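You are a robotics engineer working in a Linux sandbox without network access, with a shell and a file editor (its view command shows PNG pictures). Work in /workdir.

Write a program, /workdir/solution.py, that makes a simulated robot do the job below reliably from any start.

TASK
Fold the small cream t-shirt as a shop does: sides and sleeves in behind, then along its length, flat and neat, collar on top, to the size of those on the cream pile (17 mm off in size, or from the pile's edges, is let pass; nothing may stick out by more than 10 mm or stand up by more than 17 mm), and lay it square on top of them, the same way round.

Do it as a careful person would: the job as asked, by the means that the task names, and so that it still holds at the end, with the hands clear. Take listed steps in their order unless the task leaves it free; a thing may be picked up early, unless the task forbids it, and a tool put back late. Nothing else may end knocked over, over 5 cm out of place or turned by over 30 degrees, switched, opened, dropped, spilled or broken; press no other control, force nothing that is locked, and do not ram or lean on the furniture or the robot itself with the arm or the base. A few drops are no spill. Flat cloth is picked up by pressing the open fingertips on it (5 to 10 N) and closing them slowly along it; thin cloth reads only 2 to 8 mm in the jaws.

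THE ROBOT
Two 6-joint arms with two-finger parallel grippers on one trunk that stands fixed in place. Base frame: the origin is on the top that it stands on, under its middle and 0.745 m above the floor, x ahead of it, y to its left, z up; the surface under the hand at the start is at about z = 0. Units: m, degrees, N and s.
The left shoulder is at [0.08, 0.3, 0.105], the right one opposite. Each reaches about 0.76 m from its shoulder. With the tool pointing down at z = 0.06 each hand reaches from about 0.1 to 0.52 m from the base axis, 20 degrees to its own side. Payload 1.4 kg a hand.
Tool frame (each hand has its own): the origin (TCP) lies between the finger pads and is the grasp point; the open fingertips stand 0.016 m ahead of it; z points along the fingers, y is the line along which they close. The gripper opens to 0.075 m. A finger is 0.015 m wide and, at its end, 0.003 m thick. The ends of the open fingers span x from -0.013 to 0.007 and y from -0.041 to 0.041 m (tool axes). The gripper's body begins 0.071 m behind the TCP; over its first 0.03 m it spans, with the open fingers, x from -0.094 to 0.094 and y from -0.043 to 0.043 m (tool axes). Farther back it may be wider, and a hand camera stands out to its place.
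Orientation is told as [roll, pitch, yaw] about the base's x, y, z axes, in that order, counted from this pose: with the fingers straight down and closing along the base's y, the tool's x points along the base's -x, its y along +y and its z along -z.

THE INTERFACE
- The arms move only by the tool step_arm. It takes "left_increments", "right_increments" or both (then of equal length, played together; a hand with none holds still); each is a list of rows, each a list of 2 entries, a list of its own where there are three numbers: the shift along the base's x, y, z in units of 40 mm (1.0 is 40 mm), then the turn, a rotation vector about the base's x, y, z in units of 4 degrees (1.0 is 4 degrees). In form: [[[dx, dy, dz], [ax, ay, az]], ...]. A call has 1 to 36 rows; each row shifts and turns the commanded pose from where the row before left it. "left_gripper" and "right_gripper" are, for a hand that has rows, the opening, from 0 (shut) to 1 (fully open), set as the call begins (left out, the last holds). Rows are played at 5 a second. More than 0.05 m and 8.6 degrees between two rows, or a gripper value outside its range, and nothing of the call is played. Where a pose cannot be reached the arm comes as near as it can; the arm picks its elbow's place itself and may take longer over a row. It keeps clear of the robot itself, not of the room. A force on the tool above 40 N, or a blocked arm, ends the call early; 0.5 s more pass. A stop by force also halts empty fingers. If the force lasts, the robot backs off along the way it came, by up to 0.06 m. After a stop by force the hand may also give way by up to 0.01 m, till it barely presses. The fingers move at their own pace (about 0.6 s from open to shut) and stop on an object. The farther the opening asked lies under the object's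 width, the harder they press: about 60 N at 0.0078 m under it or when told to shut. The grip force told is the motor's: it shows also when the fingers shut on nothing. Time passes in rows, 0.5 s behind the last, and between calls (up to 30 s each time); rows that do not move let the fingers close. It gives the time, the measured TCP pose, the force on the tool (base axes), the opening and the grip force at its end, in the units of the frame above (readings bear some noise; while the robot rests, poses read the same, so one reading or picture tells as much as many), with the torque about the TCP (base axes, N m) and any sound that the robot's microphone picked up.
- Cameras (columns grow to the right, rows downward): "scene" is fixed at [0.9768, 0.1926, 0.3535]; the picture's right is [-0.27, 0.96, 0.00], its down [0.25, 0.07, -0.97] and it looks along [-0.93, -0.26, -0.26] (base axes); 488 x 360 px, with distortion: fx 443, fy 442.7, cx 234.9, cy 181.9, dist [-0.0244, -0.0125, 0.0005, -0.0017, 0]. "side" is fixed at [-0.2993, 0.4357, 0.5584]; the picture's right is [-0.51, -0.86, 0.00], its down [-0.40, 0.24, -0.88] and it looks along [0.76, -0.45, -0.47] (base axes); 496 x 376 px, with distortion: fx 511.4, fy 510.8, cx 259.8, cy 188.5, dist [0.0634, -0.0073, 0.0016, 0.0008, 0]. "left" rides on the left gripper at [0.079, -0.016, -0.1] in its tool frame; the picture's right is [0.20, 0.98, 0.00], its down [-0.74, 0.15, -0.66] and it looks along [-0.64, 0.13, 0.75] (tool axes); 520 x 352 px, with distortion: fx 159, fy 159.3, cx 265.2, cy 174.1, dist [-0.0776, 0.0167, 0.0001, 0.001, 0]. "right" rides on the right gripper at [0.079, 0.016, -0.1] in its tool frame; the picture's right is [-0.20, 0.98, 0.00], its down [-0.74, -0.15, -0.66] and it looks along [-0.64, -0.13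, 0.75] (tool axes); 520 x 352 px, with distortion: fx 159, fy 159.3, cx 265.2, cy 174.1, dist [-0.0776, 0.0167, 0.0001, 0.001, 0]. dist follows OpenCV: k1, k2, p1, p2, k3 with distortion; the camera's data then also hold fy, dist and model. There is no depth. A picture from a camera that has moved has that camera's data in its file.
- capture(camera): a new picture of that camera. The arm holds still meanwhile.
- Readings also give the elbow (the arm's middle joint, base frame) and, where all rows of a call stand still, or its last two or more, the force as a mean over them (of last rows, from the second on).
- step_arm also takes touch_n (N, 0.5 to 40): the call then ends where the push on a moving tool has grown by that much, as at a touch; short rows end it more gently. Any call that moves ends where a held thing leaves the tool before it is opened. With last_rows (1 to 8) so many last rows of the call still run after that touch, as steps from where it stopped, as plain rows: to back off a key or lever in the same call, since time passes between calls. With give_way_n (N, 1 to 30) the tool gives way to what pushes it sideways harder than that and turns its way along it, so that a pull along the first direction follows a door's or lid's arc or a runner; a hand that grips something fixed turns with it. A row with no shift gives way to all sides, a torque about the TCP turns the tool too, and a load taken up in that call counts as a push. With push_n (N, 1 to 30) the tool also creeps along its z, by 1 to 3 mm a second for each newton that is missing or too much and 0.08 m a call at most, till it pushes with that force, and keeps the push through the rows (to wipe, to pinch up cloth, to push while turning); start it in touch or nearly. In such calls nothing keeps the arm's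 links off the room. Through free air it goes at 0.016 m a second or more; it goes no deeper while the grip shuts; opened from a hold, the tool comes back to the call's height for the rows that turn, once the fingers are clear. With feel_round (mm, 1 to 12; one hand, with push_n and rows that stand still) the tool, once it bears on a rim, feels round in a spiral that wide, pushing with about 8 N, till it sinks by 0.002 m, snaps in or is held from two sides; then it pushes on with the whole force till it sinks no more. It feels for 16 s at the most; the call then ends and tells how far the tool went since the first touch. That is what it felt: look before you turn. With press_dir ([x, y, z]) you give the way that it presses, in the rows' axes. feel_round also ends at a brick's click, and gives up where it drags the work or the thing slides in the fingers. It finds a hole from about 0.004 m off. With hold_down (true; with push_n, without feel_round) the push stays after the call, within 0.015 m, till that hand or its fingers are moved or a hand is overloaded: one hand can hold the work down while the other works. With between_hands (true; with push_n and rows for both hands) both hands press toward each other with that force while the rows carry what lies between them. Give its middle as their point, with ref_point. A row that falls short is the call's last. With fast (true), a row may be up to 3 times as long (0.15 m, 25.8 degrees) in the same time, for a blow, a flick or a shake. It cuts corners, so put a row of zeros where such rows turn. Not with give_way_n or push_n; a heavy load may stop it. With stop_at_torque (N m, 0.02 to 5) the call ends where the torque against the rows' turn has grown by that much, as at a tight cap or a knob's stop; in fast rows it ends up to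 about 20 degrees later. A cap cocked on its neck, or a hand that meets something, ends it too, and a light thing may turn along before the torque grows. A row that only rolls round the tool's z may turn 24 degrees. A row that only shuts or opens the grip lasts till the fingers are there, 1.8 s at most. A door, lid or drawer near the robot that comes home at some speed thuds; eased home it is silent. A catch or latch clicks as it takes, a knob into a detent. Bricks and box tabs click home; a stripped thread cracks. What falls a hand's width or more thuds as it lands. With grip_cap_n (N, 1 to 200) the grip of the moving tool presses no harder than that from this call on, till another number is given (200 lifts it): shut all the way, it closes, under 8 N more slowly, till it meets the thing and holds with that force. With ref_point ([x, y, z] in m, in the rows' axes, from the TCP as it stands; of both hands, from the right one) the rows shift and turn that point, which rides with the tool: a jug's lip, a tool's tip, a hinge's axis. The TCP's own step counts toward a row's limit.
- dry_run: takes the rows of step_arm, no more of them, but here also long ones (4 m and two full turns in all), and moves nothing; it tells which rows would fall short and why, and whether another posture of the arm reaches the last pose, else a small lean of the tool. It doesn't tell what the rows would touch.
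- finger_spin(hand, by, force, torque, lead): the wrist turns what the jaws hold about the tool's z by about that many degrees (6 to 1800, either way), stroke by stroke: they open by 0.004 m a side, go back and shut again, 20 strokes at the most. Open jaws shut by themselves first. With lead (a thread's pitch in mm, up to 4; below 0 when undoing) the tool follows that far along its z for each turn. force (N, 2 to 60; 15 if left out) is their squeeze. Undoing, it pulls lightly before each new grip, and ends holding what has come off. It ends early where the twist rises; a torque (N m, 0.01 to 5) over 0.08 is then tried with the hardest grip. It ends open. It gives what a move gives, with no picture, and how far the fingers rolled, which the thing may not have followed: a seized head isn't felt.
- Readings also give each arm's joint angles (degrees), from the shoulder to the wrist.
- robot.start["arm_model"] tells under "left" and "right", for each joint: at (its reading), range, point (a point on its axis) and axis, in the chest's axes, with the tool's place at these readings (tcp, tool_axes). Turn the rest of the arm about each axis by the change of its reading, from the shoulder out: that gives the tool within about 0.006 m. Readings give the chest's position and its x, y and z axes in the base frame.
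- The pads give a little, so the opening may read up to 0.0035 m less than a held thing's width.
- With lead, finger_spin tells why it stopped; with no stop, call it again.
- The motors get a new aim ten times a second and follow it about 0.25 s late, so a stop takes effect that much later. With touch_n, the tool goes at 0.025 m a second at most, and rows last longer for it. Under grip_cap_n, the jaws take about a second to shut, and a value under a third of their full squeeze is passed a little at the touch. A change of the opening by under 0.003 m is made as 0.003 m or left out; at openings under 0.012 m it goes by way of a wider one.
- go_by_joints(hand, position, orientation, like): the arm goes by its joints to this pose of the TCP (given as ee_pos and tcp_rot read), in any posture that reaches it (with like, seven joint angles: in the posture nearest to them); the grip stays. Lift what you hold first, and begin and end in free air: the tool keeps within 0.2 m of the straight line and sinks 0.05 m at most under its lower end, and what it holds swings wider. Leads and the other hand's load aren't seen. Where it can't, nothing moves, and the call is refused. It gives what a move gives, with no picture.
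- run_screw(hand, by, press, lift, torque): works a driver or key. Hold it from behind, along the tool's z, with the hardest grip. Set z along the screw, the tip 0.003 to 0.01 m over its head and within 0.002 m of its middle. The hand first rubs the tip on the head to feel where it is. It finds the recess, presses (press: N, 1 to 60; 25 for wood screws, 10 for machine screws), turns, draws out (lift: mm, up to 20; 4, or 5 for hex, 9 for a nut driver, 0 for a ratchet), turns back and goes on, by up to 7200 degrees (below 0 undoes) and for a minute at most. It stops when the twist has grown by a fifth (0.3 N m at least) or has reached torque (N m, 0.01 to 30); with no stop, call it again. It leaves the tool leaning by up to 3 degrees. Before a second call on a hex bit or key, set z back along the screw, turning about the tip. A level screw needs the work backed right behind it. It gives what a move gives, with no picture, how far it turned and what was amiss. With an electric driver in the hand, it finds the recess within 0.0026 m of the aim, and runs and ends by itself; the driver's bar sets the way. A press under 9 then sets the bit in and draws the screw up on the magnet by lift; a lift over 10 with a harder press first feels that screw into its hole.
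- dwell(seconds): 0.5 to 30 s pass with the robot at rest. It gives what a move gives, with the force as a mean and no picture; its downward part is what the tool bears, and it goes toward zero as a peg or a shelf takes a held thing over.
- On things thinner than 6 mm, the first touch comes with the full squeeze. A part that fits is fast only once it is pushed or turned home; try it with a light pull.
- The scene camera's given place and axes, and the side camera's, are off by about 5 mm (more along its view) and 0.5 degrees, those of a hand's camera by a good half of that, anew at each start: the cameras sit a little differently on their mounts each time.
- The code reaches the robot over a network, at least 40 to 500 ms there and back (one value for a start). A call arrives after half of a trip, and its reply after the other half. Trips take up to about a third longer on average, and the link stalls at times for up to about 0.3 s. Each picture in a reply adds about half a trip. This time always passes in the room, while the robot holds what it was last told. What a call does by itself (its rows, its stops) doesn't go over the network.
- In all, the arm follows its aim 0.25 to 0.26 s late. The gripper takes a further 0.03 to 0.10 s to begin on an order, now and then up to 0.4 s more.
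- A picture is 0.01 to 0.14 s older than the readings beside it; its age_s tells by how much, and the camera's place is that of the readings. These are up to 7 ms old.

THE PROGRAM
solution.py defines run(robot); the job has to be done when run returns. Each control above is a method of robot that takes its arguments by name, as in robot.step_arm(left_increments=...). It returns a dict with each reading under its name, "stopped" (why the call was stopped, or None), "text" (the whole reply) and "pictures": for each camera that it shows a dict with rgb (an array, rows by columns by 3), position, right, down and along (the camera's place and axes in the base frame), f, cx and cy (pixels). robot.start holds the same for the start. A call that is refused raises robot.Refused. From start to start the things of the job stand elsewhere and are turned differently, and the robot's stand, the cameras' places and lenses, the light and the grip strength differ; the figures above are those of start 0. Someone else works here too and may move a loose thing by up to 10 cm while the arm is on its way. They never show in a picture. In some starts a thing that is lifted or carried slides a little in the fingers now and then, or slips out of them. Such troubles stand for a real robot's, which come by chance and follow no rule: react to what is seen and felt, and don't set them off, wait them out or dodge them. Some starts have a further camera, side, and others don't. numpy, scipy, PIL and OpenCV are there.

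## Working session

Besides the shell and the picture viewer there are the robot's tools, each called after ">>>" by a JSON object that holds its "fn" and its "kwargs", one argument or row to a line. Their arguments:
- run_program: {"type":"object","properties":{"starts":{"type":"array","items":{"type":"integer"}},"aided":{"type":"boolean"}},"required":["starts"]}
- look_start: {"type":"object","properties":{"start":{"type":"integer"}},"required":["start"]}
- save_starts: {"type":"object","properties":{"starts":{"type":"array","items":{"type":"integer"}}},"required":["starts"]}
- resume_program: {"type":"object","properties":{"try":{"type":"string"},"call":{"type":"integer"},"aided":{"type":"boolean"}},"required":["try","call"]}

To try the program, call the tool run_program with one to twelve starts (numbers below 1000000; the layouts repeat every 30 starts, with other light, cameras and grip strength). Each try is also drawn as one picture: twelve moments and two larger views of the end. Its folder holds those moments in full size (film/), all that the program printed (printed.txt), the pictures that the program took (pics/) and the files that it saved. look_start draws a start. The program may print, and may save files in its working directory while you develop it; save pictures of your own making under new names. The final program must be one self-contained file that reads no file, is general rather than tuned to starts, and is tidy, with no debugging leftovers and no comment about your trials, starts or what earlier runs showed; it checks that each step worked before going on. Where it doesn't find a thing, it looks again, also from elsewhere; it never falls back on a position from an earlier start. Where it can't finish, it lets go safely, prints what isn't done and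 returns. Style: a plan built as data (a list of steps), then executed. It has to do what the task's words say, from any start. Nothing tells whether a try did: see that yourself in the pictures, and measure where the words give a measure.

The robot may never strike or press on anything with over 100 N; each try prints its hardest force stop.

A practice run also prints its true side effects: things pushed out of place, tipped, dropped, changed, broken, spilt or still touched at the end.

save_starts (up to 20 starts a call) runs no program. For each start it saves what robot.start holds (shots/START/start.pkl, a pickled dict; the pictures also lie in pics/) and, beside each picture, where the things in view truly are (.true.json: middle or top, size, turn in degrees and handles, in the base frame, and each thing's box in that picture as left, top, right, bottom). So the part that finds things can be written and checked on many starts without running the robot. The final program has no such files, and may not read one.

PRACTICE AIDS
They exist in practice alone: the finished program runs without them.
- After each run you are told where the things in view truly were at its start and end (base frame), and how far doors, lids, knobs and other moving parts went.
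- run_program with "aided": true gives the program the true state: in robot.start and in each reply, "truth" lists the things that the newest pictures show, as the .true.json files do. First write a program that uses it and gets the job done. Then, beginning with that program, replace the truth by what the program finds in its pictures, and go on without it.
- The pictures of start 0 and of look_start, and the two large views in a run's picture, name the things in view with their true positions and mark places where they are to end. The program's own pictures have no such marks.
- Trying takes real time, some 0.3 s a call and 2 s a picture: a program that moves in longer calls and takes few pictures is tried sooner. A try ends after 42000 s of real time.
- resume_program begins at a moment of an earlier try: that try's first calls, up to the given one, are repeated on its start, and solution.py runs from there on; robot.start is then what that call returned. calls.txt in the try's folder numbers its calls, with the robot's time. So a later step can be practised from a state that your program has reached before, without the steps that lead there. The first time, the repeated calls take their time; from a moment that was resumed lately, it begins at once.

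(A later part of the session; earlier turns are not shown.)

```bash
cd /workdir && sed -n 420,812p src/p3.py
```

```text
        held = {side: pressed[side]._replace(place=pressed[side].place + shift * [1, 1, 0])
                for side, shift in zip(SIDES, self.tips() - before)}
        self.way_back = []
        self.check_hold(fold, held)
        return pressed, held, postures[1:]

    def scoop(self, fold, postures):
        """Slide a finger under each edge and close. Returns the spots now held, and the postures to go on."""
        def beside(distance, height):
            return self.planner.solve([fold.beside(distance, height)], postures[:1])[0]

        self.travel(beside(0.03, 0.06)[0], opening=fold.OPENING)
        if not self.look(fold.packet):
            raise Setback("the folded shirt is not where it was")
        for height in (0.025, 0.006):
            self.rig.follow(beside(0.018, height), speed=0.06, settle=1)
        self.press(self.GLIDE, dict.fromkeys(SIDES, 0.0), 8)
        if self.tips(fold.lower_tips(fold.OPENING))[:, 2].max() > 0.013:
            self.rig.rise(0.08)
            raise Setback("a hand found no room beside the shirt", steps_back=1)
        self.touch(0.0)
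        edges, ridges, outward, lower = (np.array(field) for field in zip(*fold.spots().values()))
        aim = self.tips(lower)
        for _ in range(3):
            rest = fold.BITE + ((self.tips(lower) - edges) * outward).sum(1, keepdims=True)
            if rest.max() < 0.004:
                break
            aim = aim - rest * outward
            self.press(self.GLIDE, dict(zip(SIDES, -rest * outward)), int(rest.max() / 0.006) + 1)
        # The table's friction has strained the arms. That is let out first, and then the grip closes in stages,
        # so that the lower fingers stay where they are. Last, the strain from the taut cloth is let out too.
        self.press(self.GLIDE, dict(zip(SIDES, part(self.tips(lower) - aim, outward))), 3)
        aim = self.tips()
        for opening in fold.CLOSING:
            misses = edges - fold.BITE * outward - self.tips(fold.lower_tips(opening))
            shifts = part(misses, outward) + 0.6 * part(misses, UP)
            self.rig.shift(shifts, opening=opening)
            aim = aim + shifts
        self.rig.shift(part(self.tips() - aim, outward))
        held = {side: Spot(*fields) for side, *fields in zip(SIDES, self.tips(), ridges, outward)}
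        fold.slants = {side: held[side].ridge @ tool[:, 1:] for side, (_, tool) in zip(SIDES, self.poses())}
        self.rig.rise(0.02)
        self.way_back = []
        self.check_hold(fold, held)
        return held, postures[1:]

    def check_hold(self, fold, spots):
        if self.rig.gaps.min() < self.EMPTY or "left the tool" in self.rig.reply["text"]:
            self.put_back(fold, spots)
            raise Setback("the cloth did not stay in the fingers")

    def put_back(self, fold, spots):
        """Take the cloth back the way that it came, and let it go."""
        if self.way_back:
            self.rig.follow(self.way_back[::-1], speed=0.1, settle=1)
        self.let_go(fold, spots)

    def carry(self, fold, spots, postures, legs):
        """Go these legs of what is left of the fold's way, the cloth taut between the hands.

        postures are a guess for each waypoint that is left. Returns those that are left afterwards.
        """
        waypoints = fold.waypoints(spots)
        for count, speed, tolerance in legs:
            for berth in self.BERTHS:
                self.planner.wariness = berth
                guess = np.concatenate([[self.rig.q], postures])
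                way = self.planner.solve([{}] + waypoints[-len(postures):], guess, fixed=[0], twist=fold.TWIST)[0]
                self.planner.wariness = 0.0
                arrived = self.rig.follow(way[1:count + 1], speed=speed, settle=1)
                halfway = (way[:count] + way[1:count + 1]) / 2
                passed = count if arrived else np.abs(halfway - self.rig.q).sum((1, 2)).argmin()
                self.way_back += list(way[:passed])
                self.check_hold(fold, spots)
                if arrived and self.rig.miss(way[count]) > tolerance:
                    self.rig.follow([way[count]], speed=speed, settle=1)
                postures, count = way[passed + 1:], count - passed
                if arrived:
                    break
            postures = postures[count:]
        return postures

    def glide(self, ways):
        """Take the fingertips through the places in ways, turning as little as can be. A hand with no way stays."""
        waypoints = [{} for _ in next(iter(ways.values()))]
        for side, tip, (_, tool) in zip(SIDES, self.tips(), self.poses()):
            aims = [(TOOL_Z, axis, tool[:, 2] @ axis, 0.15) for axis in np.eye(3)] + [(TOOL_Y, tool[:, 0], 0.0, 0.1)]
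            for waypoint, place in zip(waypoints, ways.get(side, itertools.repeat(tip))):
                waypoint[side] = Goal(FINGERTIP, place, 0.003, aims)
        self.rig.follow(self.planner.solve(waypoints, np.array([self.rig.q] * len(waypoints)))[0], speed=0.08)

    def let_go(self, fold, spots):
        """Open a little at these spots and draw the fingers off the cloth, outward and up."""
        self.rig.hold(3, list(spots), opening=fold.RELEASE)
        self.glide({side: [tip + back * fold.way_out(tool[:, 2]) + out * spots[side].outward + rise * UP
                           for back, out, rise in fold.RETREAT]
                    for side, tip, (_, tool) in zip(SIDES, self.tips(), self.poses()) if side in spots})

    def let_go_in_turn(self, fold, spots):
        """The first hand lets go and then holds the cloth down, so that the second does not draw it along."""
        first, second = spots
        place = self.tips()[SIDES.index(first)]
        self.let_go(fold, {first: spots[first]})
        self.glide({first: [place + 0.06 * UP, place + 0.02 * UP]})
        self.press(self.GLIDE, {first: 0.0}, 9)
        self.let_go(fold, {second: spots[second]})
        self.rig.rise(0.02, [first])
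        self.glide({first: [place + 0.06 * UP]})

    def bear_on(self, side, spots, opening, shift=None):
        """Press one hand's parted fingertips down on each spot, and slide them by shift if that is given.

        The other hand stands aside. Returns how far the fingertips slid at the last spot.
        """
        def way(spot, *heights):
            goals = [grip_goal(spot.place + height * UP, *spot[1:], level=0.03) for height in heights]
            self.planner.wariness = 0.01
            return [{side: goal, SIDES[1 - k]: aside} for goal in goals]

        def go(waypoints):
            path = self.planner.solve(waypoints, np.array([self.rig.q] * len(waypoints)))[0]
            return self.rig.follow(path, speed=0.12)

        k, slid = SIDES.index(side), np.zeros(3)
        aside = look_goal(np.array([0.35, -0.2 * self.rig.arms[k].sign, 0.0]), 0.33, TOOL_X)
        self.travel(self.planner.best(way(spots[0], 0.09), near=self.rig.q)[0][0], opening=opening)
        for spot in spots:
            if go(way(spot, 0.06, 0.018)):
                self.press(self.PRESSES[0], {side: 0.0}, 5)
                before = self.tips()[k]
                if shift is not None:
                    self.press(self.GLIDE, {side: shift}, int(np.linalg.norm(shift) / 0.006) + 1)
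                self.rig.rise(0.02, [side])
                slid = (self.tips()[k] - before) * [1, 1, 0]
            go(way(spot._replace(place=spot.place + slid), 0.06))
        return slid

    def give_up(self):
        """Set down whatever is held, open, and draw up clear."""
        holding = self.rig.gaps < 0.015
        if holding.any():
            drop = max(self.tips()[holding, 2].min() - 0.02, 0.001)
            self.rig.play({side: [[-drop / 8 * UP, np.zeros(3)]] * 8 for side in SIDES}, touch_n=5.0)
        self.rig.hold(4, opening=0.04)
        self.rig.rise(np.clip(0.15 - self.tips()[:, 2].min(), 0.003, 0.13))


# ----------------------------------------------------------------------- job

class Job:
    """The steps of the job."""

    # Where the cameras look from at each try: ahead, height, and two pairs of places to the side.
    VANTAGES = ((0.34, 0.33, ((0.3, -0.08), (0.08, -0.3))),
                (0.42, 0.3, ((0.34, -0.02), (0.02, -0.34))),
                (0.27, 0.36, ((0.24, -0.14), (0.14, -0.24))))
    # The line to which the first fold is drawn, so that both hands reach the second.
    EDGE, SLOPE = 0.05, -0.15
    # Where the air is pressed out, from the pile's middle: the corners of the fold last.
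    PATS = ((0.047, -0.015), (-0.047, -0.015), (-0.046, 0.04), (0.046, 0.04), (0.043, 0.088), (-0.043, 0.088))
    LET_PASS = 0.017

    def __init__(self, robot):
        self.hands = Hands(robot)
        self.world, self.planner = self.hands.world, self.hands.planner
        self.shirt, self.packet, self.pile = self.world.things
        self.work = self.shirt
        self.room = 0.0
        self.clearances = itertools.count(0.11, 0.02)
        self.flaws = []

    def keep_clear_of_pile(self):
        """The pile is an obstacle, and on its side the room goes on only as far as the table was seen to."""
        reach = max(self.room, Planner.ROOM, np.abs(self.pile.outline()[:, 1]).max() + 0.04)
        self.planner.pile = self.pile
        self.planner.bounds = [-Planner.ROOM, reach] if self.pile.values[1] > 0 else [-reach, Planner.ROOM]

    def expect(self, thing, values, spread):
        """Tell the estimate anew what the first of the thing's values should be."""
        self.world.forget(self.world.slots[thing][:len(values)], values, spread)

    def survey(self):
        hands, work, pile = self.hands, self.work, self.pile
        for ahead, height, pairs in self.VANTAGES:
            views = []
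            for pair in pairs:
                views += hands.look_from({side: look_goal(np.array([ahead, y, 0.0]), height, TOOL_X)
                                          for side, y in zip(SIDES, pair)})
            self.expect(work, search(work, views), Shirt.SPREAD[:3])
            hands.fit(views, [work])
            self.expect(pile, search(pile, views, avoid=work.lay(work.PRINT, 0.0)), Pile.SPREAD[:3])
            self.keep_clear_of_pile()
            near, far = self.pile.near_and_far
            views = dict(zip(SIDES, hands.look_from({near: look_goal(pile.lay([0, 0], 0.0), 0.27, pile.across),
                                                     far: look_goal(work.lay(work.PRINT, 0.0), 0.22, work.across)})))
            if hands.fit(views.values(), [work, pile]).all():
                if not work.found:
                    self.shirt.print_image = self.shirt.print_in(views[far])
                work.found = pile.found = True
                self.room = room_beyond(pile, views[near])
                self.keep_clear_of_pile()
                return
        raise Failed("the shirt or the pile was not found as it should lie")

    def look_over_work(self):
        """Look at the shirt from both sides, and see that it lies as it should. Returns the views."""
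        work = self.work
        left = 0.1 * work.across * np.sign(work.across[1])
        views = self.hands.look_from({side: look_goal(work.middle, 0.29, work.along, sign * left)
                                      for side, sign in zip(SIDES, (1, -1))})
        if not self.hands.fit(views, [work])[0]:
            raise Setback("the shirt does not lie as it should")
        return views

    def fold_side(self, next_to_pile):
        hands, shirt, toward = self.hands, self.shirt, np.sign(self.pile.values[1])
        side = int(np.sign(shirt.across[1]) * toward) if next_to_pile else -shirt.folded[0]
        edge = (toward * min(self.EDGE, np.abs(self.pile.outline()[:, 1]).min() - 0.07), toward * self.SLOPE)
        folds = [SideFold(shirt, side, order, edge if next_to_pile else None) for order in (SIDES, SIDES[::-1])]
        plans = [(*self.planner.best(fold.whole_way(), fold.TWIST), fold) for fold in folds]
        postures, _, fold = min(plans, key=lambda plan: plan[1])
        pressed, held, postures = hands.pinch(fold, postures)
        hands.carry(fold, held, postures, fold.LEGS)
        ends = fold.ends(held)
        hands.let_go(fold, ends)
        self.expect_side_fold(fold, pressed, ends)

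    def expect_side_fold(self, fold, pressed, ends):
        """The edge should run through the places that were pressed, and these should lie where they were let go."""
        shirt = self.shirt
        flat = shirt.own(np.array([pressed[hand].place for hand in fold.hands]))
        places = [ends[hand].place + (fold.OPENING / 2 - 0.003) * ends[hand].outward for hand in fold.hands]
        way, own_way = places[1] - places[0], flat[1] - flat[0]
        angle = np.arctan2(way[1], way[0]) - np.arctan2(own_way[0], own_way[1])
        origin = places[0] - shirt.lay(flat[0], 0.0, (0.0, 0.0, angle))
        shirt.folded.append(fold.side)
        values = np.r_[origin[:2], angle, 0, 0, 0, 0.003 * len(shirt.folded), shirt.values[7:]]
        line = np.polyfit(flat[:, 1], fold.side * flat[:, 0], 1)
        values[Shirt.EDGE[fold.side]] = *np.polyval(line, [0, Shirt.LENGTH]), 0.0
        self.expect(shirt, values, [0.015, 0.015, 0.04, 0.006, 0.015, 0.04, 0.003, *[0.008, 0.008, 0.005] * 2, 0.003])
        shirt.retrace()

    def fold_across(self, fold):
        """Make a fold across the strip. Returns how far it drew the collar along."""
        hands, self.planner.apart = self.hands, fold.APART
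        pressed, held, postures = hands.pinch(fold, self.planner.best(fold.whole_way(), fold.TWIST)[0])
        lead = (pressed["left"].place + pressed["right"].place) / 2 - self.shirt.midway(0.02)
        postures = hands.carry(fold, held, postures, fold.LEGS)
        for leg in fold.STEERED_LEGS:
            self.steer(fold, held, lead)
            postures = hands.carry(fold, held, postures, [leg])
        hands.let_go(fold, held)
        self.planner.apart = 0.0
        return fold.shift(held)

    def steer(self, fold, held, lead):
        """Look how the collar trails behind the hands, and swing these so that it comes in line with lead."""
        shirt, extent, points = self.shirt, self.shirt.extent, [spot.point for spot in held.values()]
        middle = self.hands.tips(points).mean(0)
        neck = middle - np.sqrt((fold.LINE - 0.015) ** 2 - middle[2] ** 2) * unit(lead)
        self.expect(shirt, np.r_[neck[:2], shirt.values[2]], [0.02, 0.02, 0.08])
        shirt.retrace(fold.TRAIN)
        if self.hands.look(shirt):
            left, right = self.hands.tips(points)
            stray = swing_between(lead, (left + right) / 2 - shirt.midway(0.02))
            swing = swing_between(held["left"].ridge, left - right) - stray
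            fold.swing = np.clip(swing, -fold.MOST_SWING, fold.MOST_SWING)
        shirt.retrace(extent)

    def tuck_hem(self):
        shirt = self.shirt
        shift = self.fold_across(HemTuck(shirt))
        self.expect(shirt, np.r_[shirt.values[:2] + shift[:2], shirt.values[2:]],
                    [0.015, 0.015, 0.04, 0.005, 0.015, 0.02, 0.004, *[0.004, 0.004, 0.003] * 2, 0.004])
        shirt.retrace(HemTuck.LINE - 0.03)

    def check_hem(self):
        """Where the hem would lie if it had not gone under, the table's warmer colour must show."""
        shirt, views = self.shirt, self.look_over_work()
        patch = np.array(list(itertools.product(np.linspace(-0.04, 0.04, 5), np.linspace(-0.01, 0.01, 3))))
        steps = np.array([view.from_above(view.warmth, shirt.warp(patch + [0, Shirt.LENGTH - 0.04], 0.0))
                          - view.from_above(view.warmth, shirt.warp(patch + [0, shirt.extent - 0.04], 0.02))
                          for view in views])
        if (steps < 0.1).sum() > (steps > 0.1).sum():
            raise Setback("the hem did not go under", steps_back=1)

    def fold_in_half(self):
        shirt = self.shirt
        middle, way = shirt.midway(-Packet.PATTERN[0, 1]), shirt.midway(HalfFold.LINE) - shirt.midway(0.02)
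        middle += self.fold_across(HalfFold(shirt))
        self.expect(self.packet, np.r_[middle[:2], np.arctan2(way[1], way[0]), np.zeros(8)], Packet.SPREAD)
        self.work = self.packet
        self.work.found = True

    def check_size(self):
        self.look_over_work()
        size = np.ptp(self.packet.shape(), axis=0)
        if np.abs(size - Pile.SIZE).max() > self.LET_PASS:
            self.flaws.append("the shirt came out %.0f by %.0f mm, not the size of the others" % tuple(1000 * size))

    def make_room(self):
        """Draw the packet aside till a hand has room between it and the pile; more room each time it is asked."""
        packet, (_, far), clearance = self.packet, self.pile.near_and_far, next(self.clearances)
        for _ in range(4):
            side = -np.sign(packet.across[1] * self.pile.values[1])
            edge = packet.lay([(-side * packet.half_width(along), along) for along in (-0.07, 0.0, 0.07)], 0.0)
            lack = clearance - self.pile.distance(edge).min()
            if lack <= 0:
                return
            # Close to the robot it is drawn ahead as well, away from the far arm's foot.
            shift = (lack + 0.024) * (side * packet.across + [packet.values[0] < 0.3, 0, 0])
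            spot = Spot(packet.lay([side * 0.052, -0.012], 0.0), packet.across, packet.along)
            moved = self.hands.bear_on(far, [spot], 0.07, shift)
            self.expect(packet, packet.values[:3] + moved * [1, 1, 0], [0.01, 0.015, 0.08])
            self.look_over_work()
        raise Failed("the folded shirt could not be drawn clear of the pile")

    def lay_on_pile(self):
        hands, pile, fold = self.hands, self.pile, Transfer(self.packet, self.pile)
        postures = self.planner.best(fold.whole_way(), fold.TWIST, spins=[0])[0]
        # A look from the very postures in which the shirt will be laid down shows where the hands truly are there.
        for posture in postures[-5:-3]:
            hands.travel(posture, opening=FULL_GAP)
            if not hands.look(pile):
                raise Setback("the pile is not where it was")
        held, postures = hands.scoop(fold, postures)
        postures = hands.carry(fold, held, postures, fold.LEGS_THERE)
        if not self.pile_in_place():
            hands.put_back(fold, held)
            raise Setback("the pile is not where it was")
        hands.carry(fold, held, postures, fold.LEGS_DOWN)
        near, far = self.pile.near_and_far
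        beyond = pile.outer_side * pile.across
        hands.let_go_in_turn(fold, {far: held[far]._replace(outward=-beyond), near: held[near]._replace(outward=beyond)})
        self.expect(self.packet, np.r_[pile.values[:3], pile.top, self.packet.values[4:]], Packet.SPREAD)

    def pile_in_place(self):
        """Look past the shirt that hangs between the hands. False if the pile's outline is plainly not there."""
        view = self.hands.rig.view(self.pile.near_and_far[0])
        middle = self.hands.tips().mean(0) - 0.03 * UP
        balls = [np.r_[middle + along * self.pile.along, 0.09] for along in (-0.05, 0.05)]
        view.obstacles = np.vstack([view.obstacles, balls])
        return not self.world.observe(view, [self.pile], learn=False)[0] < 0.3

    def press_flat(self):
        spots = [Spot(place, self.pile.along, self.pile.across) for place in self.pile.lay(self.PATS, self.pile.top)]
        self.hands.bear_on(self.pile.near_and_far[0], spots, 0.048)

    def check_place(self):
        """Outlines of one colour are easily taken for each other, so the print must be in its place as well."""
        views, pile = self.look_over_work(), self.pile
        edges = pile.own(self.packet.outline())
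        stray = pile.own(self.packet.print_place(views)) - Packet.INK
        off = np.abs([edges.max(0) - pile.SIZE / 2, edges.min(0) + pile.SIZE / 2, stray]).max()
        if off > self.LET_PASS:
            self.flaws.append("the shirt lies %.0f mm off the pile's edges" % (1000 * off))


Step = namedtuple("Step", "name action arguments", defaults=[{}])

PLAN = [
    Step("find the shirt and the pile", Job.survey),
    Step("fold the side next to the pile in behind", Job.fold_side, {"next_to_pile": True}),
    Step("check the first side", Job.look_over_work),
    Step("fold the other side in behind", Job.fold_side, {"next_to_pile": False}),
    Step("check the second side", Job.look_over_work),
    Step("turn the hem in behind", Job.tuck_hem),
    Step("check the hem", Job.check_hem),
    Step("fold the shirt in half along its length", Job.fold_in_half),
    Step("check its size", Job.check_size),
    Step("make room beside it", Job.make_room),
    Step("lay it on the pile", Job.lay_on_pile),
    Step("press it flat", Job.press_flat),
    Step("check how it lies", Job.check_place),
]
MOST_SETBACKS = 4


def run(robot):
    job, index, setbacks, lost = Job(robot), 0, 0, False
    while index < len(PLAN):
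        try:
            if lost:
                job.survey()
            PLAN[index].action(job, **PLAN[index].arguments)
            index, lost = index + 1, False
        except (Failed, robot.Refused) as trouble:
            if not isinstance(trouble, Setback) or setbacks == MOST_SETBACKS:
                job.hands.give_up()
                print("Stopped: %s. Not done: %s." % (trouble, "; ".join(step.name for step in PLAN[index:])))
                return
            index, setbacks, lost = index - trouble.steps_back, setbacks + 1, True
    print("Not done as asked: %s." % "; ".join(job.flaws) if job.flaws else "The shirt lies folded on the pile.")
```

```bash
cd /workdir && cat src/p2.py | sed -n 1,536p
```

```text
# -------------------------------------------------------------------- vision

class View:
    """A hand camera's picture, with its lens and its place."""

    FINGER_END = [(0.008, -0.001, 0.019), (0.008, 0.005, 0.019), (-0.014, -0.001, 0.019), (0.008, 0.01, -0.02),
                  (-0.03, -0.001, -0.02), (0.008, -0.001, -0.02)]
    FINGER_ROOT = FINGER_END[3:] + [(0.008, 0.03, -0.05), (0.0, 0.035, -0.075), (0.0, 0.0, -0.075), (-0.07, 0.0, -0.07)]
    BODY = [(x, y, z) for x in (0.0, -0.09) for y in (-0.05, 0.05) for z in (-0.056, -0.11)]

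    def __init__(self, picture, side, q, tcp, tool, gap):
        self.side, self.q, self.tcp, self.tool, self.gap = side, q, tcp, tool, gap
        self.lens = picture
        self.read_axes = np.column_stack([picture[name] for name in ("right", "down", "along")])
        self.read_place = np.array(picture["position"], float)
        self.axes, self.place = self.read_axes, self.read_place
        logs = np.log(cv2.GaussianBlur(picture["rgb"].astype(np.float32), (0, 0), 0.8) + 4)
        self.light = logs[..., 1].copy()
        self.warmth = logs[..., 0] - logs[..., 2]
        self.purple = logs[..., 2] - 1.5 * logs[..., 1] + 0.5 * logs[..., 0]
        self.clear = np.ones(self.light.shape, np.float32)
        hulls = [np.array(self.BODY)] + [(np.array(hull) + [0, gap / 2, 0]) * [1, sign, 1]
                                         for hull in (self.FINGER_END, self.FINGER_ROOT) for sign in (1, -1)]
        for hull in hulls:
            cv2.fillConvexPoly(self.clear, cv2.convexHull(self.project(tcp + hull @ tool.T).astype(np.int32)), 0)
        self.clear = cv2.erode(self.clear, np.ones((7, 7)), borderValue=0)
        self.obstacles, self.moves = np.zeros((0, 4)), None

    def project(self, points):
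        local = (points - self.place) @ self.axes
        depth = np.maximum(local[..., 2], 1e-3)
        x, y = local[..., 0] / depth, local[..., 1] / depth
        k1, k2, p1, p2, _ = self.lens["dist"]
        r2 = np.minimum(x * x + y * y, 6.0)
        gain = 1 + k1 * r2 + k2 * r2 * r2
        column = self.lens["f"] * (x * gain + 2 * p1 * x * y + p2 * r2 * (1 + 2 * x * x / (x * x + y * y + 1e-9)))
        row = self.lens["fy"] * (y * gain + 2 * p2 * x * y + p1 * r2 * (1 + 2 * y * y / (x * x + y * y + 1e-9)))
        return np.clip(np.stack([column + self.lens["cx"], row + self.lens["cy"]], -1), -3000, 3000)

    def slopes(self, points):
        """How the pixel of each point moves with the point: (points, 2, 3)."""
        return np.stack([self.project(points + 1e-4 * axis) - self.project(points) for axis in np.eye(3)], -1) / 1e-4

    def sample(self, image, pixels):
        """The image at these pixels; NaN outside the picture and on the hand."""
        at = [pixels[..., 1], pixels[..., 0]]
        clear = map_coordinates(self.clear, at, order=0) > 0
        return np.where(clear, map_coordinates(image, at, order=1), np.nan)

    def hidden(self, points):
        """Which points lie behind the obstacles, each a ball's middle and radius."""
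        rays, offsets = unit(points - self.place), self.obstacles[:, :3] - self.place
        ahead = rays @ offsets.T
        aside = np.sqrt(np.maximum((offsets ** 2).sum(-1) - ahead ** 2, 0))
        return ((ahead > 0) & (aside < self.obstacles[:, 3] + 0.005)).any(-1)

    def from_above(self, image, points):
        """The image laid out on a grid of points."""
        return np.where(self.hidden(points), np.nan, self.sample(image, self.project(points)))

    def ink(self, points):
        """How surely each point of a grid shows the purple print."""
        purple = self.from_above(self.purple, points)
        return np.clip((purple - np.nanpercentile(purple, 70)) / 0.15 - 0.5, 0, 1)

    def lens_shift(self):
        """How far the camera sits off its given place in tool axes, going by the fingertips; None if unclear."""
        shifts = []
        for sign in (1, -1):
            end = self.tcp + self.tool @ [0.006, sign * (self.gap / 2 + 0.0015), 0.016]
            apex, root = self.project(np.array([end, end + self.tool @ [-0.002, sign * 0.001, -0.022]]))
            way = unit(apex - root)
            along, across = np.meshgrid(np.arange(-16, 9, 0.25), np.arange(-9, 9.1, 0.25), indexing="ij")
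            pixels = apex + along[..., None] * way + across[..., None] * np.array([-way[1], way[0]])
            light = np.exp(map_coordinates(self.light, [pixels[..., 1], pixels[..., 0]], order=1))
            dark, bright = np.percentile(light[:16], 10), np.percentile(light[-16:], 10)
            finger = light < (dark + bright) / 2
            if bright < 1.6 * dark or finger[-4:].any():
                return None
            finger &= along > along[finger].max() - 4
            if np.ptp(across[finger]) > 8:
                return None
            miss = pixels[finger].mean(0) + 1.5 * way - apex
            shifts.append(-np.linalg.pinv(self.slopes(end[None])[0]) @ miss)
        return self.tool.T @ np.mean(shifts, 0)


def trace(corners, step=0.009):
    """Points along a row of corners, each with the normal to the right of the way."""
    points, normals = [], []
    for first, second in zip(corners, corners[1:]):
        count = max(1, round(np.linalg.norm(second - first) / step))
        points += [first + (second - first) * (k + 0.5) / count for k in range(count)]
        normals += [unit(second - first)[::-1] * [1, -1]] * count
    return np.array(points), np.array(normals)


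def both_halves(points, normals):
    return np.vstack([points, points * [-1, 1]]), np.vstack([normals, normals * [-1, 1]])


class Thing:
    """Something flat whose values begin with x, y and heading.

    Its own coordinates are (across, along); along runs from the collar toward the hem.
    """

    RELIEF = 0.0
    values, found = np.zeros(3), False

    @property
    def along(self):
        return heading(self.values[2])

    @property
    def across(self):
        return np.cross(UP, self.along)

    def lay(self, flat, height, values=None):
        """Places in the room of points given in the thing's own coordinates."""
        x, y, angle = (self.values if values is None else values)[:3]
        flat, along = np.asarray(flat, float), heading(angle)
        places = [x, y, 0.0] + flat[..., :1] * np.cross(UP, along) + flat[..., 1:] * along
        return places + np.asarray(height)[..., None] * UP

    def own(self, places):
        offset = places - self.lay([0, 0], 0.0)
        return np.stack([offset @ self.across, offset @ self.along], -1)

    def facing(self, view):
        """The outline points that can be matched from the view's place."""
        return True

    def marks(self, view):
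        """Points of the print in own coordinates, and the pixels where the view shows them."""
        return np.zeros((0, 2)), np.zeros((0, 2))


class Shirt(Thing):
    """The shirt. Further values: stretch, shear, bend, loft, three for each folded edge, and their thickness."""

    LENGTH, HALF_BODY, HALF_SPAN = 0.434, 0.1664, 0.256
    PATTERN = np.array([(0, 0.001), (0.03, -0.002), (0.054, -0.012), (0.066, -0.001), (0.135, 0.0275), (0.165, 0.042),
                        (HALF_SPAN, 0.095), (0.202, 0.184), (0.166, 0.17), (HALF_BODY, LENGTH), (0, LENGTH)])
    PRINT = np.array([0.0, 0.15])
    PATCHES = np.array([(0, 0.122), (-0.034, 0.14), (0.034, 0.14), (-0.034, 0.172), (0.034, 0.172), (0, 0.16), (0, 0.22)])
    HEIGHT, ROLL = 0.003, 0.006
    SPREAD = np.array([0.04, 0.04, 0.12] + [0.0003] * 4 + [0.008] * 6 + [0.003])
    EDGE = {1: slice(7, 10), -1: slice(10, 13)}

    def __init__(self):
        self.values = np.zeros(len(self.SPREAD))
        self.folded, self.print_image = [], None
        self.retrace()

    @property
    def middle(self):
        return self.lay([0, self.extent / 2], 0.0)

    def edge(self, side, along, values=None):
        """How far the folded edge on that side lies from the middle line."""
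        top, hem, bulge = (self.values if values is None else values)[self.EDGE[side]]
        share = along / self.LENGTH
        return top + (hem - top) * share + 4 * bulge * share * (1 - share)

    def midway(self, along):
        """The place on the table midway between the folded edges."""
        return self.warp([(self.edge(1, along) - self.edge(-1, along)) / 2, along], 0.0)

    def retrace(self, extent=LENGTH):
        """Trace the outline as it is with the sides that are folded, as far as extent from the neck."""
        flat, normals = both_halves(*trace(self.PATTERN))
        owner = np.zeros(len(flat))
        for side in self.folded:
            keep = side * flat[:, 0] < 0.078
            along = np.arange(0.025, self.LENGTH - 0.01, 0.009)
            flat = np.vstack([flat[keep], np.column_stack([0 * along, along])])
            normals = np.vstack([normals[keep], np.tile([side, 0], (len(along), 1))])
            owner = np.r_[owner[keep], np.full(len(along), side)]
        keep = flat[:, 1] <= extent
        self.extent, self.flat, self.normals, self.owner = extent, flat[keep], normals[keep], owner[keep]
        self.roughness = np.where(self.owner != 0, 0.003, 0.002 if self.folded else 0.0012)

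    def warp(self, flat, height, values=None):
        values = self.values if values is None else values
        stretch, shear, bend = values[3:6]
        across, along = np.moveaxis(np.asarray(flat, float), -1, 0)
        middle = along - self.LENGTH / 2
        bent = [across + bend * middle ** 2, along + stretch * middle + across * (shear - 2 * bend * middle)]
        return self.lay(np.stack(bent, -1), height, values)

    def outline(self, values=None, eye=UP):
        """Points of the outline; a folded edge is round, so its outline depends on where the eye is."""
        values = self.values if values is None else values
        flat, rolled = self.flat.copy(), self.owner != 0
        for side in self.folded:
            flat[self.owner == side, 0] = side * self.edge(side, flat[self.owner == side, 1], values)
        slant = np.arctan2(((flat - self.own(eye)) * self.normals).sum(-1), eye[2])
        flat += (rolled * self.ROLL * (np.cos(slant) - 1))[:, None] * self.normals
        loft = (slant > 0) * values[13]
        rolled_height = self.ROLL * (1 + np.sin(slant)) + loft
        plain_height = self.HEIGHT + 0.001 * len(self.folded) + 0.4 * loft
        return self.warp(flat, np.where(rolled, rolled_height, plain_height), values)

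    def on_print(self, flat, values=None):
        return self.warp(flat, self.HEIGHT + (self.values if values is None else values)[6], values)

    def print_in(self, view):
        """The chest as the view shows it, one pixel to the millimetre."""
        grid = np.stack(np.meshgrid(np.arange(-80, 81), np.arange(75, 266)), -1) / 1000
        return view.from_above(view.light, self.on_print(grid)).astype(np.float32)

    def marks(self, view):
        found, half, reach = [], 16, 9
        if self.print_image is not None:
            seen = self.print_in(view)
            for patch in self.PATCHES[self.PATCHES[:, 1] < self.extent]:
                column, row = np.round(patch * 1000).astype(int) + [80, -75]
                known, window = (image[row - size:row + size + 1, column - size:column + size + 1]
                                 for image, size in ((self.print_image, half), (seen, half + reach)))
                if np.isnan(known).any() or np.isnan(window).mean() > 0.1:
                    continue
                scores = cv2.matchTemplate(np.nan_to_num(window, nan=np.nanmedian(window)), known, cv2.TM_CCOEFF_NORMED)
                weights = np.maximum(scores - scores.max() + 0.04, 0)
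                shift = np.array([(weights * index).sum() for index in np.indices(scores.shape)[::-1]]) / weights.sum()
                if scores.max() > 0.72 and np.abs(shift - reach).max() < reach - 1.5:
                    found.append((patch, view.project(self.on_print(patch + (shift - reach) / 1000))))
        return np.array(found).reshape(-1, 2, 2).transpose(1, 0, 2)


class Pile(Thing):
    """The top shirt of the pile. Further values: its height."""

    SIZE = np.array([0.189, 0.229])
    PATTERN = np.array([(0, -0.102), (0.03, -0.104), (0.054, -0.111), (0.066, -0.103), (0.091, -0.095), (0.092, 0.1),
                        (0.08, 0.112), (0, 0.112)])
    PRINT = np.array([0.0, 0.048])
    HEIGHT = 0.029
    SPREAD = np.array([0.04, 0.04, 0.12, 0.002])

    def __init__(self):
        self.values = np.zeros(len(self.SPREAD))
        self.flat, self.normals = both_halves(*trace(self.PATTERN))
        self.roughness = np.full(len(self.flat), 0.003)

    @property
    def top(self):
        return self.HEIGHT + self.values[3] + 0.013

    @property
    def near_and_far(self):
        """The hand on the pile's side, and the other."""
        return SIDES[::1 if self.values[1] > 0 else -1]

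    @property
    def outer_side(self):
        """Which way along across leads away from the robot's middle."""
        return np.sign(self.across[1] * self.values[1])

    def outline(self, values=None, eye=UP):
        return self.lay(self.flat, self.HEIGHT + (self.values if values is None else values)[3], values)

    def facing(self, view):
        """The edges behind which the camera sees the table and not the shirt below."""
        return ((self.flat - self.own(view.place)) * self.normals).sum(-1) > 0.3 * (view.place[2] - self.HEIGHT)

    def distance(self, places):
        beyond = np.abs(self.own(places)) - self.SIZE / 2
        beyond = np.concatenate([beyond, places[..., 2:] - self.top], -1)
        return np.linalg.norm(np.maximum(beyond, 0), axis=-1) + np.minimum(beyond.max(-1), 0)


class Packet(Thing):
    """The shirt once it is folded. Further values: the height that it lies at, its thickness, and six of shape."""

    PATTERN = np.array([(0, -0.102), (0.03, -0.104), (0.054, -0.113), (0.066, -0.103), (0.091, -0.094), (0.086, 0.1),
                        (0.074, 0.113), (0, 0.113)])
    PRINT, INK = Pile.PRINT, np.array([0.0, 0.02])
    HEIGHT, RELIEF = 0.018, 1.0
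    SPREAD = np.array([0.015, 0.015, 0.05, 0.0003, 0.15, 0.005, 0.005, 0.008, 0.003, 0.004, 0.007])

    def __init__(self):
        self.values = np.zeros(len(self.SPREAD))
        self.flat, self.normals = both_halves(*trace(self.PATTERN))
        self.roughness = np.full(len(self.flat), 0.0035)
        across, along = np.clip(self.flat / [0.08, 0.1], -1, 1).T
        side, none = np.sign(across) * (np.abs(across) > 0.85), 0 * along
        # Width at the shoulders and at the fold, length, shear, one side longer, and the collar off the middle.
        self.shapes = np.array([(side * (1 - along) / 2, none), (side * (1 + along) / 2, none), (none, along / 2),
                                (along, across), (none, along * across), ((side == 0) & (along < 0), none)]).T
        self.thickness = np.interp(along, [-1.0, -0.5, 1.0], [0.012, 0.028, 0.034])

    @property
    def middle(self):
        return self.lay([0, 0], self.values[3] + self.HEIGHT)

    def shape(self, values=None):
        return self.flat + self.shapes @ (self.values if values is None else values)[5:]

    def half_width(self, along):
        return np.interp(along, [-0.1, 0.1], self.PATTERN[4:6, 0] + self.values[5:7])

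    def outline(self, values=None, eye=UP):
        """Points of the outline: high up on the edges that the eye looks over, low down on those that it faces."""
        values = self.values if values is None else values
        slant = np.arctan2(((self.flat - self.own(eye)) * self.normals).sum(-1), eye[2])
        height = (1 + values[4]) * self.thickness * (0.5 + 0.35 * np.tanh(3 * slant))
        return self.lay(self.shape(values), values[3] + height, values)

    def print_place(self, views):
        """The middle of the ink that both views show on top."""
        grid = np.stack(np.meshgrid(*[np.arange(-0.1, 0.1, 0.004)] * 2), -1) + self.PRINT
        places = self.lay(grid, self.values[3] + 0.028)
        ink = np.nan_to_num(np.fmin(*[view.ink(places) for view in views]))
        return np.average(places.reshape(-1, 3), 0, ink.ravel() + 1e-9)


def search(thing, views, avoid=None):
    """The x, y and heading at which the thing's outline and print best match the views.

    A thing that has been found before is sought only round about where it was. avoid is another thing's print.
    """
    cell = 0.005
    grid = np.stack(np.meshgrid(np.arange(-0.1, 0.9, cell), np.arange(-0.7, 0.7, cell), indexing="ij"), -1)
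    places = np.concatenate([grid, np.full(grid.shape[:2] + (1,), thing.HEIGHT)], -1)
    layers = []
    for view in views:
        slope = np.stack(np.gradient(cv2.GaussianBlur(view.from_above(view.warmth, places), (5, 5), 1.0)), -1)
        slope /= np.maximum(np.linalg.norm(slope, axis=-1, keepdims=True), 0.06)
        layers.append(np.nan_to_num(np.dstack([slope, view.ink(places)])))
    evidence = cv2.GaussianBlur(np.sum(layers, 0), (0, 0), 1.5) * 3
    evidence[..., :2] /= np.maximum(np.linalg.norm(evidence[..., :2], axis=-1, keepdims=True), 1)
    evidence[..., 2] = cv2.blur(np.minimum(evidence[..., 2], 1), (15, 15))
    if avoid is not None:
        evidence[np.linalg.norm(places - avoid, axis=-1) < 0.1, 2] = -1
    spectra = np.fft.rfft2(evidence, axes=(0, 1))
    flat = thing.own(thing.outline())
    best, allowed = (-np.inf, None), (grid[..., 0] > 0.05) & (np.abs(grid[..., 1]) < 0.55)
    if thing.found:
        allowed &= np.linalg.norm(grid - thing.values[:2], axis=-1) < 0.14
    for angle in np.radians(np.arange(0, 360, 4)):
        pose = (0.0, 0.0, angle)
        cells = np.round(thing.lay(np.vstack([flat, thing.PRINT]), 0.0, pose)[:, :2] / cell).astype(int)
        stencil = np.zeros(evidence.shape)
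        stencil[cells[:-1, 0], cells[:-1, 1], :2] = thing.lay(thing.normals, 0.0, pose)[:, :2] / len(flat)
        stencil[cells[-1, 0], cells[-1, 1], 2] = 0.6
        scores = np.fft.irfft2((spectra * np.fft.rfft2(stencil, axes=(0, 1)).conj()).sum(-1), evidence.shape[:2])
        scores *= allowed
        if scores.max() > best[0]:
            best = (scores.max(), np.r_[grid[np.unravel_index(scores.argmax(), scores.shape)], angle])
    return best[1]


def room_beyond(pile, view):
    """How far to the side the view shows the table going on beyond the pile, by the wood's warm colour."""
    sideways = np.arange(np.abs(pile.outline()[:, 1]).max() + 0.025, 0.7, 0.002)
    x, y = np.meshgrid(pile.values[0] + np.arange(-0.12, 0.12, 0.01), np.sign(pile.values[1]) * sideways)
    warmth = np.sort(np.nan_to_num(view.from_above(view.warmth, np.dstack([x, y, 0 * x])), nan=-1.0), axis=1)[:, -6]
    return sideways[np.argmax(warmth < np.median(warmth[:8]) - 0.2)]


class World:
    """Kalman estimate of the flaws in the arms' readings and of where the shirt and the pile are."""

    TWIST_SPREADS = [(0.018, 0.013)] + [(0.002, 0.002)] * 5 + [(0.005, 0.004)]
    ANGLE_SPREADS = np.radians([0.7, 1.7, 1.5, 2.7, 1.3, 2.0, 0.0])
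    PASSING = np.radians(0.2)
    SHAKE = np.array([0.002] * 3 + [0.0006] * 3)
    MATCH = 0.5

    def __init__(self, arms):
        self.arms = dict(zip(SIDES, arms))
        self.things = self.shirt, self.packet, self.pile = Shirt(), Packet(), Pile()
        blocks = [self.flaw_covariance(arm) for arm in arms]
        blocks += [np.diag(spread ** 2) for spread in (Shirt.SPREAD, Packet.SPREAD, Pile.SPREAD, self.SHAKE)]
        ends = np.cumsum([len(block) for block in blocks])
        names = (*SIDES, *self.things, "shake")
        self.slots = {name: np.arange(end - len(block), end) for name, end, block in zip(names, ends, blocks)}
        self.mean, self.cov = np.zeros(ends[-1]), block_diag(*blocks)
        self.last_q = {side: self.arms[side].rest for side in SIDES}
        self.random = np.random.default_rng(0)

    def flaw_covariance(self, arm):
        blocks = []
        for axis, angle, (tilt, shift) in zip([*arm.axes, UP], self.ANGLE_SPREADS, self.TWIST_SPREADS):
            blocks += [tilt ** 2 * np.eye(3) + angle ** 2 * np.outer(axis, axis), shift ** 2 * np.eye(3)]
        return block_diag(*blocks, self.PASSING ** 2 * np.eye(6))

    def adopt(self, mean):
        self.mean = mean
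        for thing in self.things:
            thing.values = mean[self.slots[thing]]

    def forget(self, slots, values, spread):
        """Set these values anew, unrelated to all else."""
        self.cov[slots, :] = self.cov[:, slots] = 0
        self.cov[slots, slots] = np.square(spread)
        self.mean[slots] = values
        self.adopt(self.mean)

    def true_arm(self, side, nudge=0.0):
        return self.arms[side].flawed(self.mean[self.slots[side]] + nudge)

    def correction(self, side, q):
        """The turn and shift that take the hand from where it is read to where it truly is."""
        read, true = self.arms[side].chain(q), self.true_arm(side).chain(q)
        rot = true[1] @ read[1].T
        return rot, true[0] - rot @ read[0]

    def camera_moves(self, view):
        """How the view's camera turns and shifts with the state: (6, state)."""
        tcp, tool = self.true_arm(view.side).chain(view.q)[:2]
        slots, moves = self.slots[view.side], np.zeros((6, len(self.mean)))
        for slot, nudge in zip(slots, 1e-5 * np.eye(len(slots))):
            moved, turned = self.true_arm(view.side, nudge).chain(view.q)[:2]
            swing = turn_between(tool, turned)
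            moves[:, slot] = np.r_[swing, moved - tcp + np.cross(swing, view.place - tcp)] / 1e-5
        moves[:, self.slots["shake"]] = np.eye(6)
        return moves

    def drift(self, side, q):
        """Let the passing errors fade by how far the arm has moved."""
        kept = 0.97 * np.exp(-np.linalg.norm(q - self.last_q[side]) / 0.8)
        slots = self.slots[side][-6:]
        self.mean[slots] *= kept
        self.cov[slots, :] *= kept
        self.cov[:, slots] *= kept
        self.cov[slots, slots] += (1 - kept ** 2) * self.PASSING ** 2
        self.last_q[side] = q

    def touch(self, side, q, points, height, spread):
        """Take in that the lowest of these points of the tool is at that height."""
        def lowest(nudge):
            tcp, tool = self.true_arm(side, nudge).chain(q)[:2]
            return tcp[2] + (points @ tool[2]).min()

        self.drift(side, q)
        slots, row = self.slots[side], np.zeros(len(self.mean))
        row[slots] = [(lowest(nudge) - lowest(0.0)) / 1e-5 for nudge in 1e-5 * np.eye(len(slots))]
        gain = self.cov @ row / (row @ self.cov @ row + spread ** 2)
        self.adopt(self.mean + gain * (height - lowest(0.0)))
        self.cov = self.cov - np.outer(gain, row @ self.cov)

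    def settle(self, view):
        """Put the view's camera where the estimate has it."""
        rot, shift = self.correction(view.side, view.q)
        shake = self.mean[self.slots["shake"]]
        view.axes = turn(shake[:3]) @ rot @ view.read_axes
        view.place = rot @ view.read_place + shift + shake[3:]

    def sensitivity(self, view, thing, locate):
        """The pixels of the points locate(values), their slopes, and how they move with the state."""
        points = locate(thing.values)
        moves = np.zeros(points.shape + (len(self.mean),))
        for slot, nudge in zip(self.slots[thing], 1e-5 * np.eye(len(thing.values))):
            moves[..., slot] = (locate(thing.values + nudge) - points) / 1e-5
        moves -= np.cross(np.eye(3), points[:, None] - view.place).transpose(0, 2, 1) @ view.moves[:3] + view.moves[3:]
        slopes = view.slopes(points)
        return view.project(points), slopes, slopes @ moves

    def edges(self, view, thing, offsets):
        """For the outline points in view: the step in colour at offsets across the edge, and how the edge moves."""
        pixels, slopes, moves = self.sensitivity(view, thing, lambda values: thing.outline(values, view.place))
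        outward = thing.normals[:, :1] * thing.across + thing.normals[:, 1:] * thing.along
        tangent = np.einsum("nij,nj->ni", slopes, np.cross(UP, outward))
        normal = unit(tangent[:, ::-1] * [1, -1] + 1e-9)
        scale = np.einsum("ni,nij,nj->n", normal, slopes, outward)
        normal *= np.sign(scale)[:, None]
        outer, inner = (view.sample(view.warmth, pixels[:, None] + (offsets[:, None] + side) * normal[:, None])
                        for side in (1.5, -1.5))
        steps = outer - inner
        seen = ~np.isnan(steps[:, np.abs(offsets) <= 2]).any(1) & thing.facing(view) & ~view.hidden(thing.outline())
        seen &= np.abs(scale) > 120
        upward = np.einsum("ni,ni->n", normal, slopes[..., 2])
        noise = 1.6 * np.hypot(0.45, np.hypot(scale, thing.RELIEF * upward) * thing.roughness)
        return np.nan_to_num(steps[seen]), np.einsum("ni,nij->nj", normal, moves)[seen], noise[seen], seen

    def rough_fit(self, view, things):
        """Move the estimate to the best of many drawn guesses, narrowing the draw round by round."""
        offsets = np.arange(-40.0, 41.0)
        parts = [self.edges(view, thing, offsets) for thing in things]
        steps, moves = (np.vstack([part[i] for part in parts]) for i in (0, 1))
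        if len(steps) < 10:
            return
        root = np.linalg.cholesky(self.cov + 1e-12 * np.eye(len(self.cov)))
        basis = np.linalg.svd(moves @ root, full_matrices=False)[2][:9].T
        moves, centre, spread = moves @ root @ basis, np.zeros(9), 1.3 * np.eye(9)
        for blur in (4.0, 3.0, 2.0, 1.5, 1.0):
            response = cv2.GaussianBlur(np.clip(steps, 0, 0.3), (0, 1), blur) * blur
            draws = centre + self.random.standard_normal((2500, 9)) @ spread.T
            where = np.clip(np.round(draws @ moves.T).astype(int) + 40, 0, 80)
            scores = response[np.arange(len(steps)), where].sum(1) - 0.05 * (draws ** 2).sum(1)
            elite = draws[np.argsort(scores)[-60:]]
            centre, spread = elite[-20:].mean(0), np.linalg.cholesky(1.5 * np.cov(elite.T) + 1e-6 * np.eye(9))
        self.adopt(self.mean + root @ basis @ centre)

    def observe(self, view, things, learn=True):
        """Fit the view to the things. Returns, for each, the share of its outline in view that was matched."""
        self.drift(view.side, view.q)
        self.forget(self.slots["shake"], 0.0, self.SHAKE)
        prior, information = self.mean.copy(), np.linalg.inv(self.cov + 1e-12 * np.eye(len(self.cov)))
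        self.settle(view)
        view.moves = self.camera_moves(view)
        self.rough_fit(view, things)
        for reach in (7, 5, 4, 4):
            self.settle(view)
            offsets = np.arange(-reach, reach + 0.1, 0.25)
            rows, misses, shares = [], [], []
            for thing in things:
                steps, moves, noise, _ = self.edges(view, thing, offsets)
                peaks = steps.max(1, initial=0)
                weights = np.maximum(steps - 0.65 * peaks[:, None], 0) + 1e-9
                miss, found = weights @ offsets / weights.sum(1) / noise, peaks > 0.1
                rows.append((moves / noise[:, None])[found])
                misses.append(miss[found])
                shares.append((found & (np.abs(miss) < 1.3)).sum() / len(miss) if len(miss) >= 12 else np.nan)
                flat, shown = thing.marks(view)
                if len(flat):
                    pixels, slopes, moves = self.sensitivity(view, thing, lambda values: thing.on_print(flat, values))
                    noise = np.hypot(0.4, 0.001 * np.linalg.norm(slopes, axis=-1))
                    rows.append((moves / noise[..., None]).reshape(-1, len(prior)))
                    misses.append(((shown - pixels) / noise).ravel())
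            rows, misses, step = np.vstack(rows), np.concatenate(misses), np.zeros(len(prior))
            for _ in range(4):
                weighted = rows.T / (1 + (misses - rows @ step) ** 2)
                pull = weighted @ misses + information @ (prior - self.mean)
                step = np.linalg.solve(information + weighted @ rows, pull)
            self.adopt(self.mean + step)
        self.settle(view)
        if not learn or any(share < self.MATCH for share in shares):
            self.adopt(prior)
        else:
            self.cov = np.linalg.inv(information + weighted @ rows)
        return shares
```

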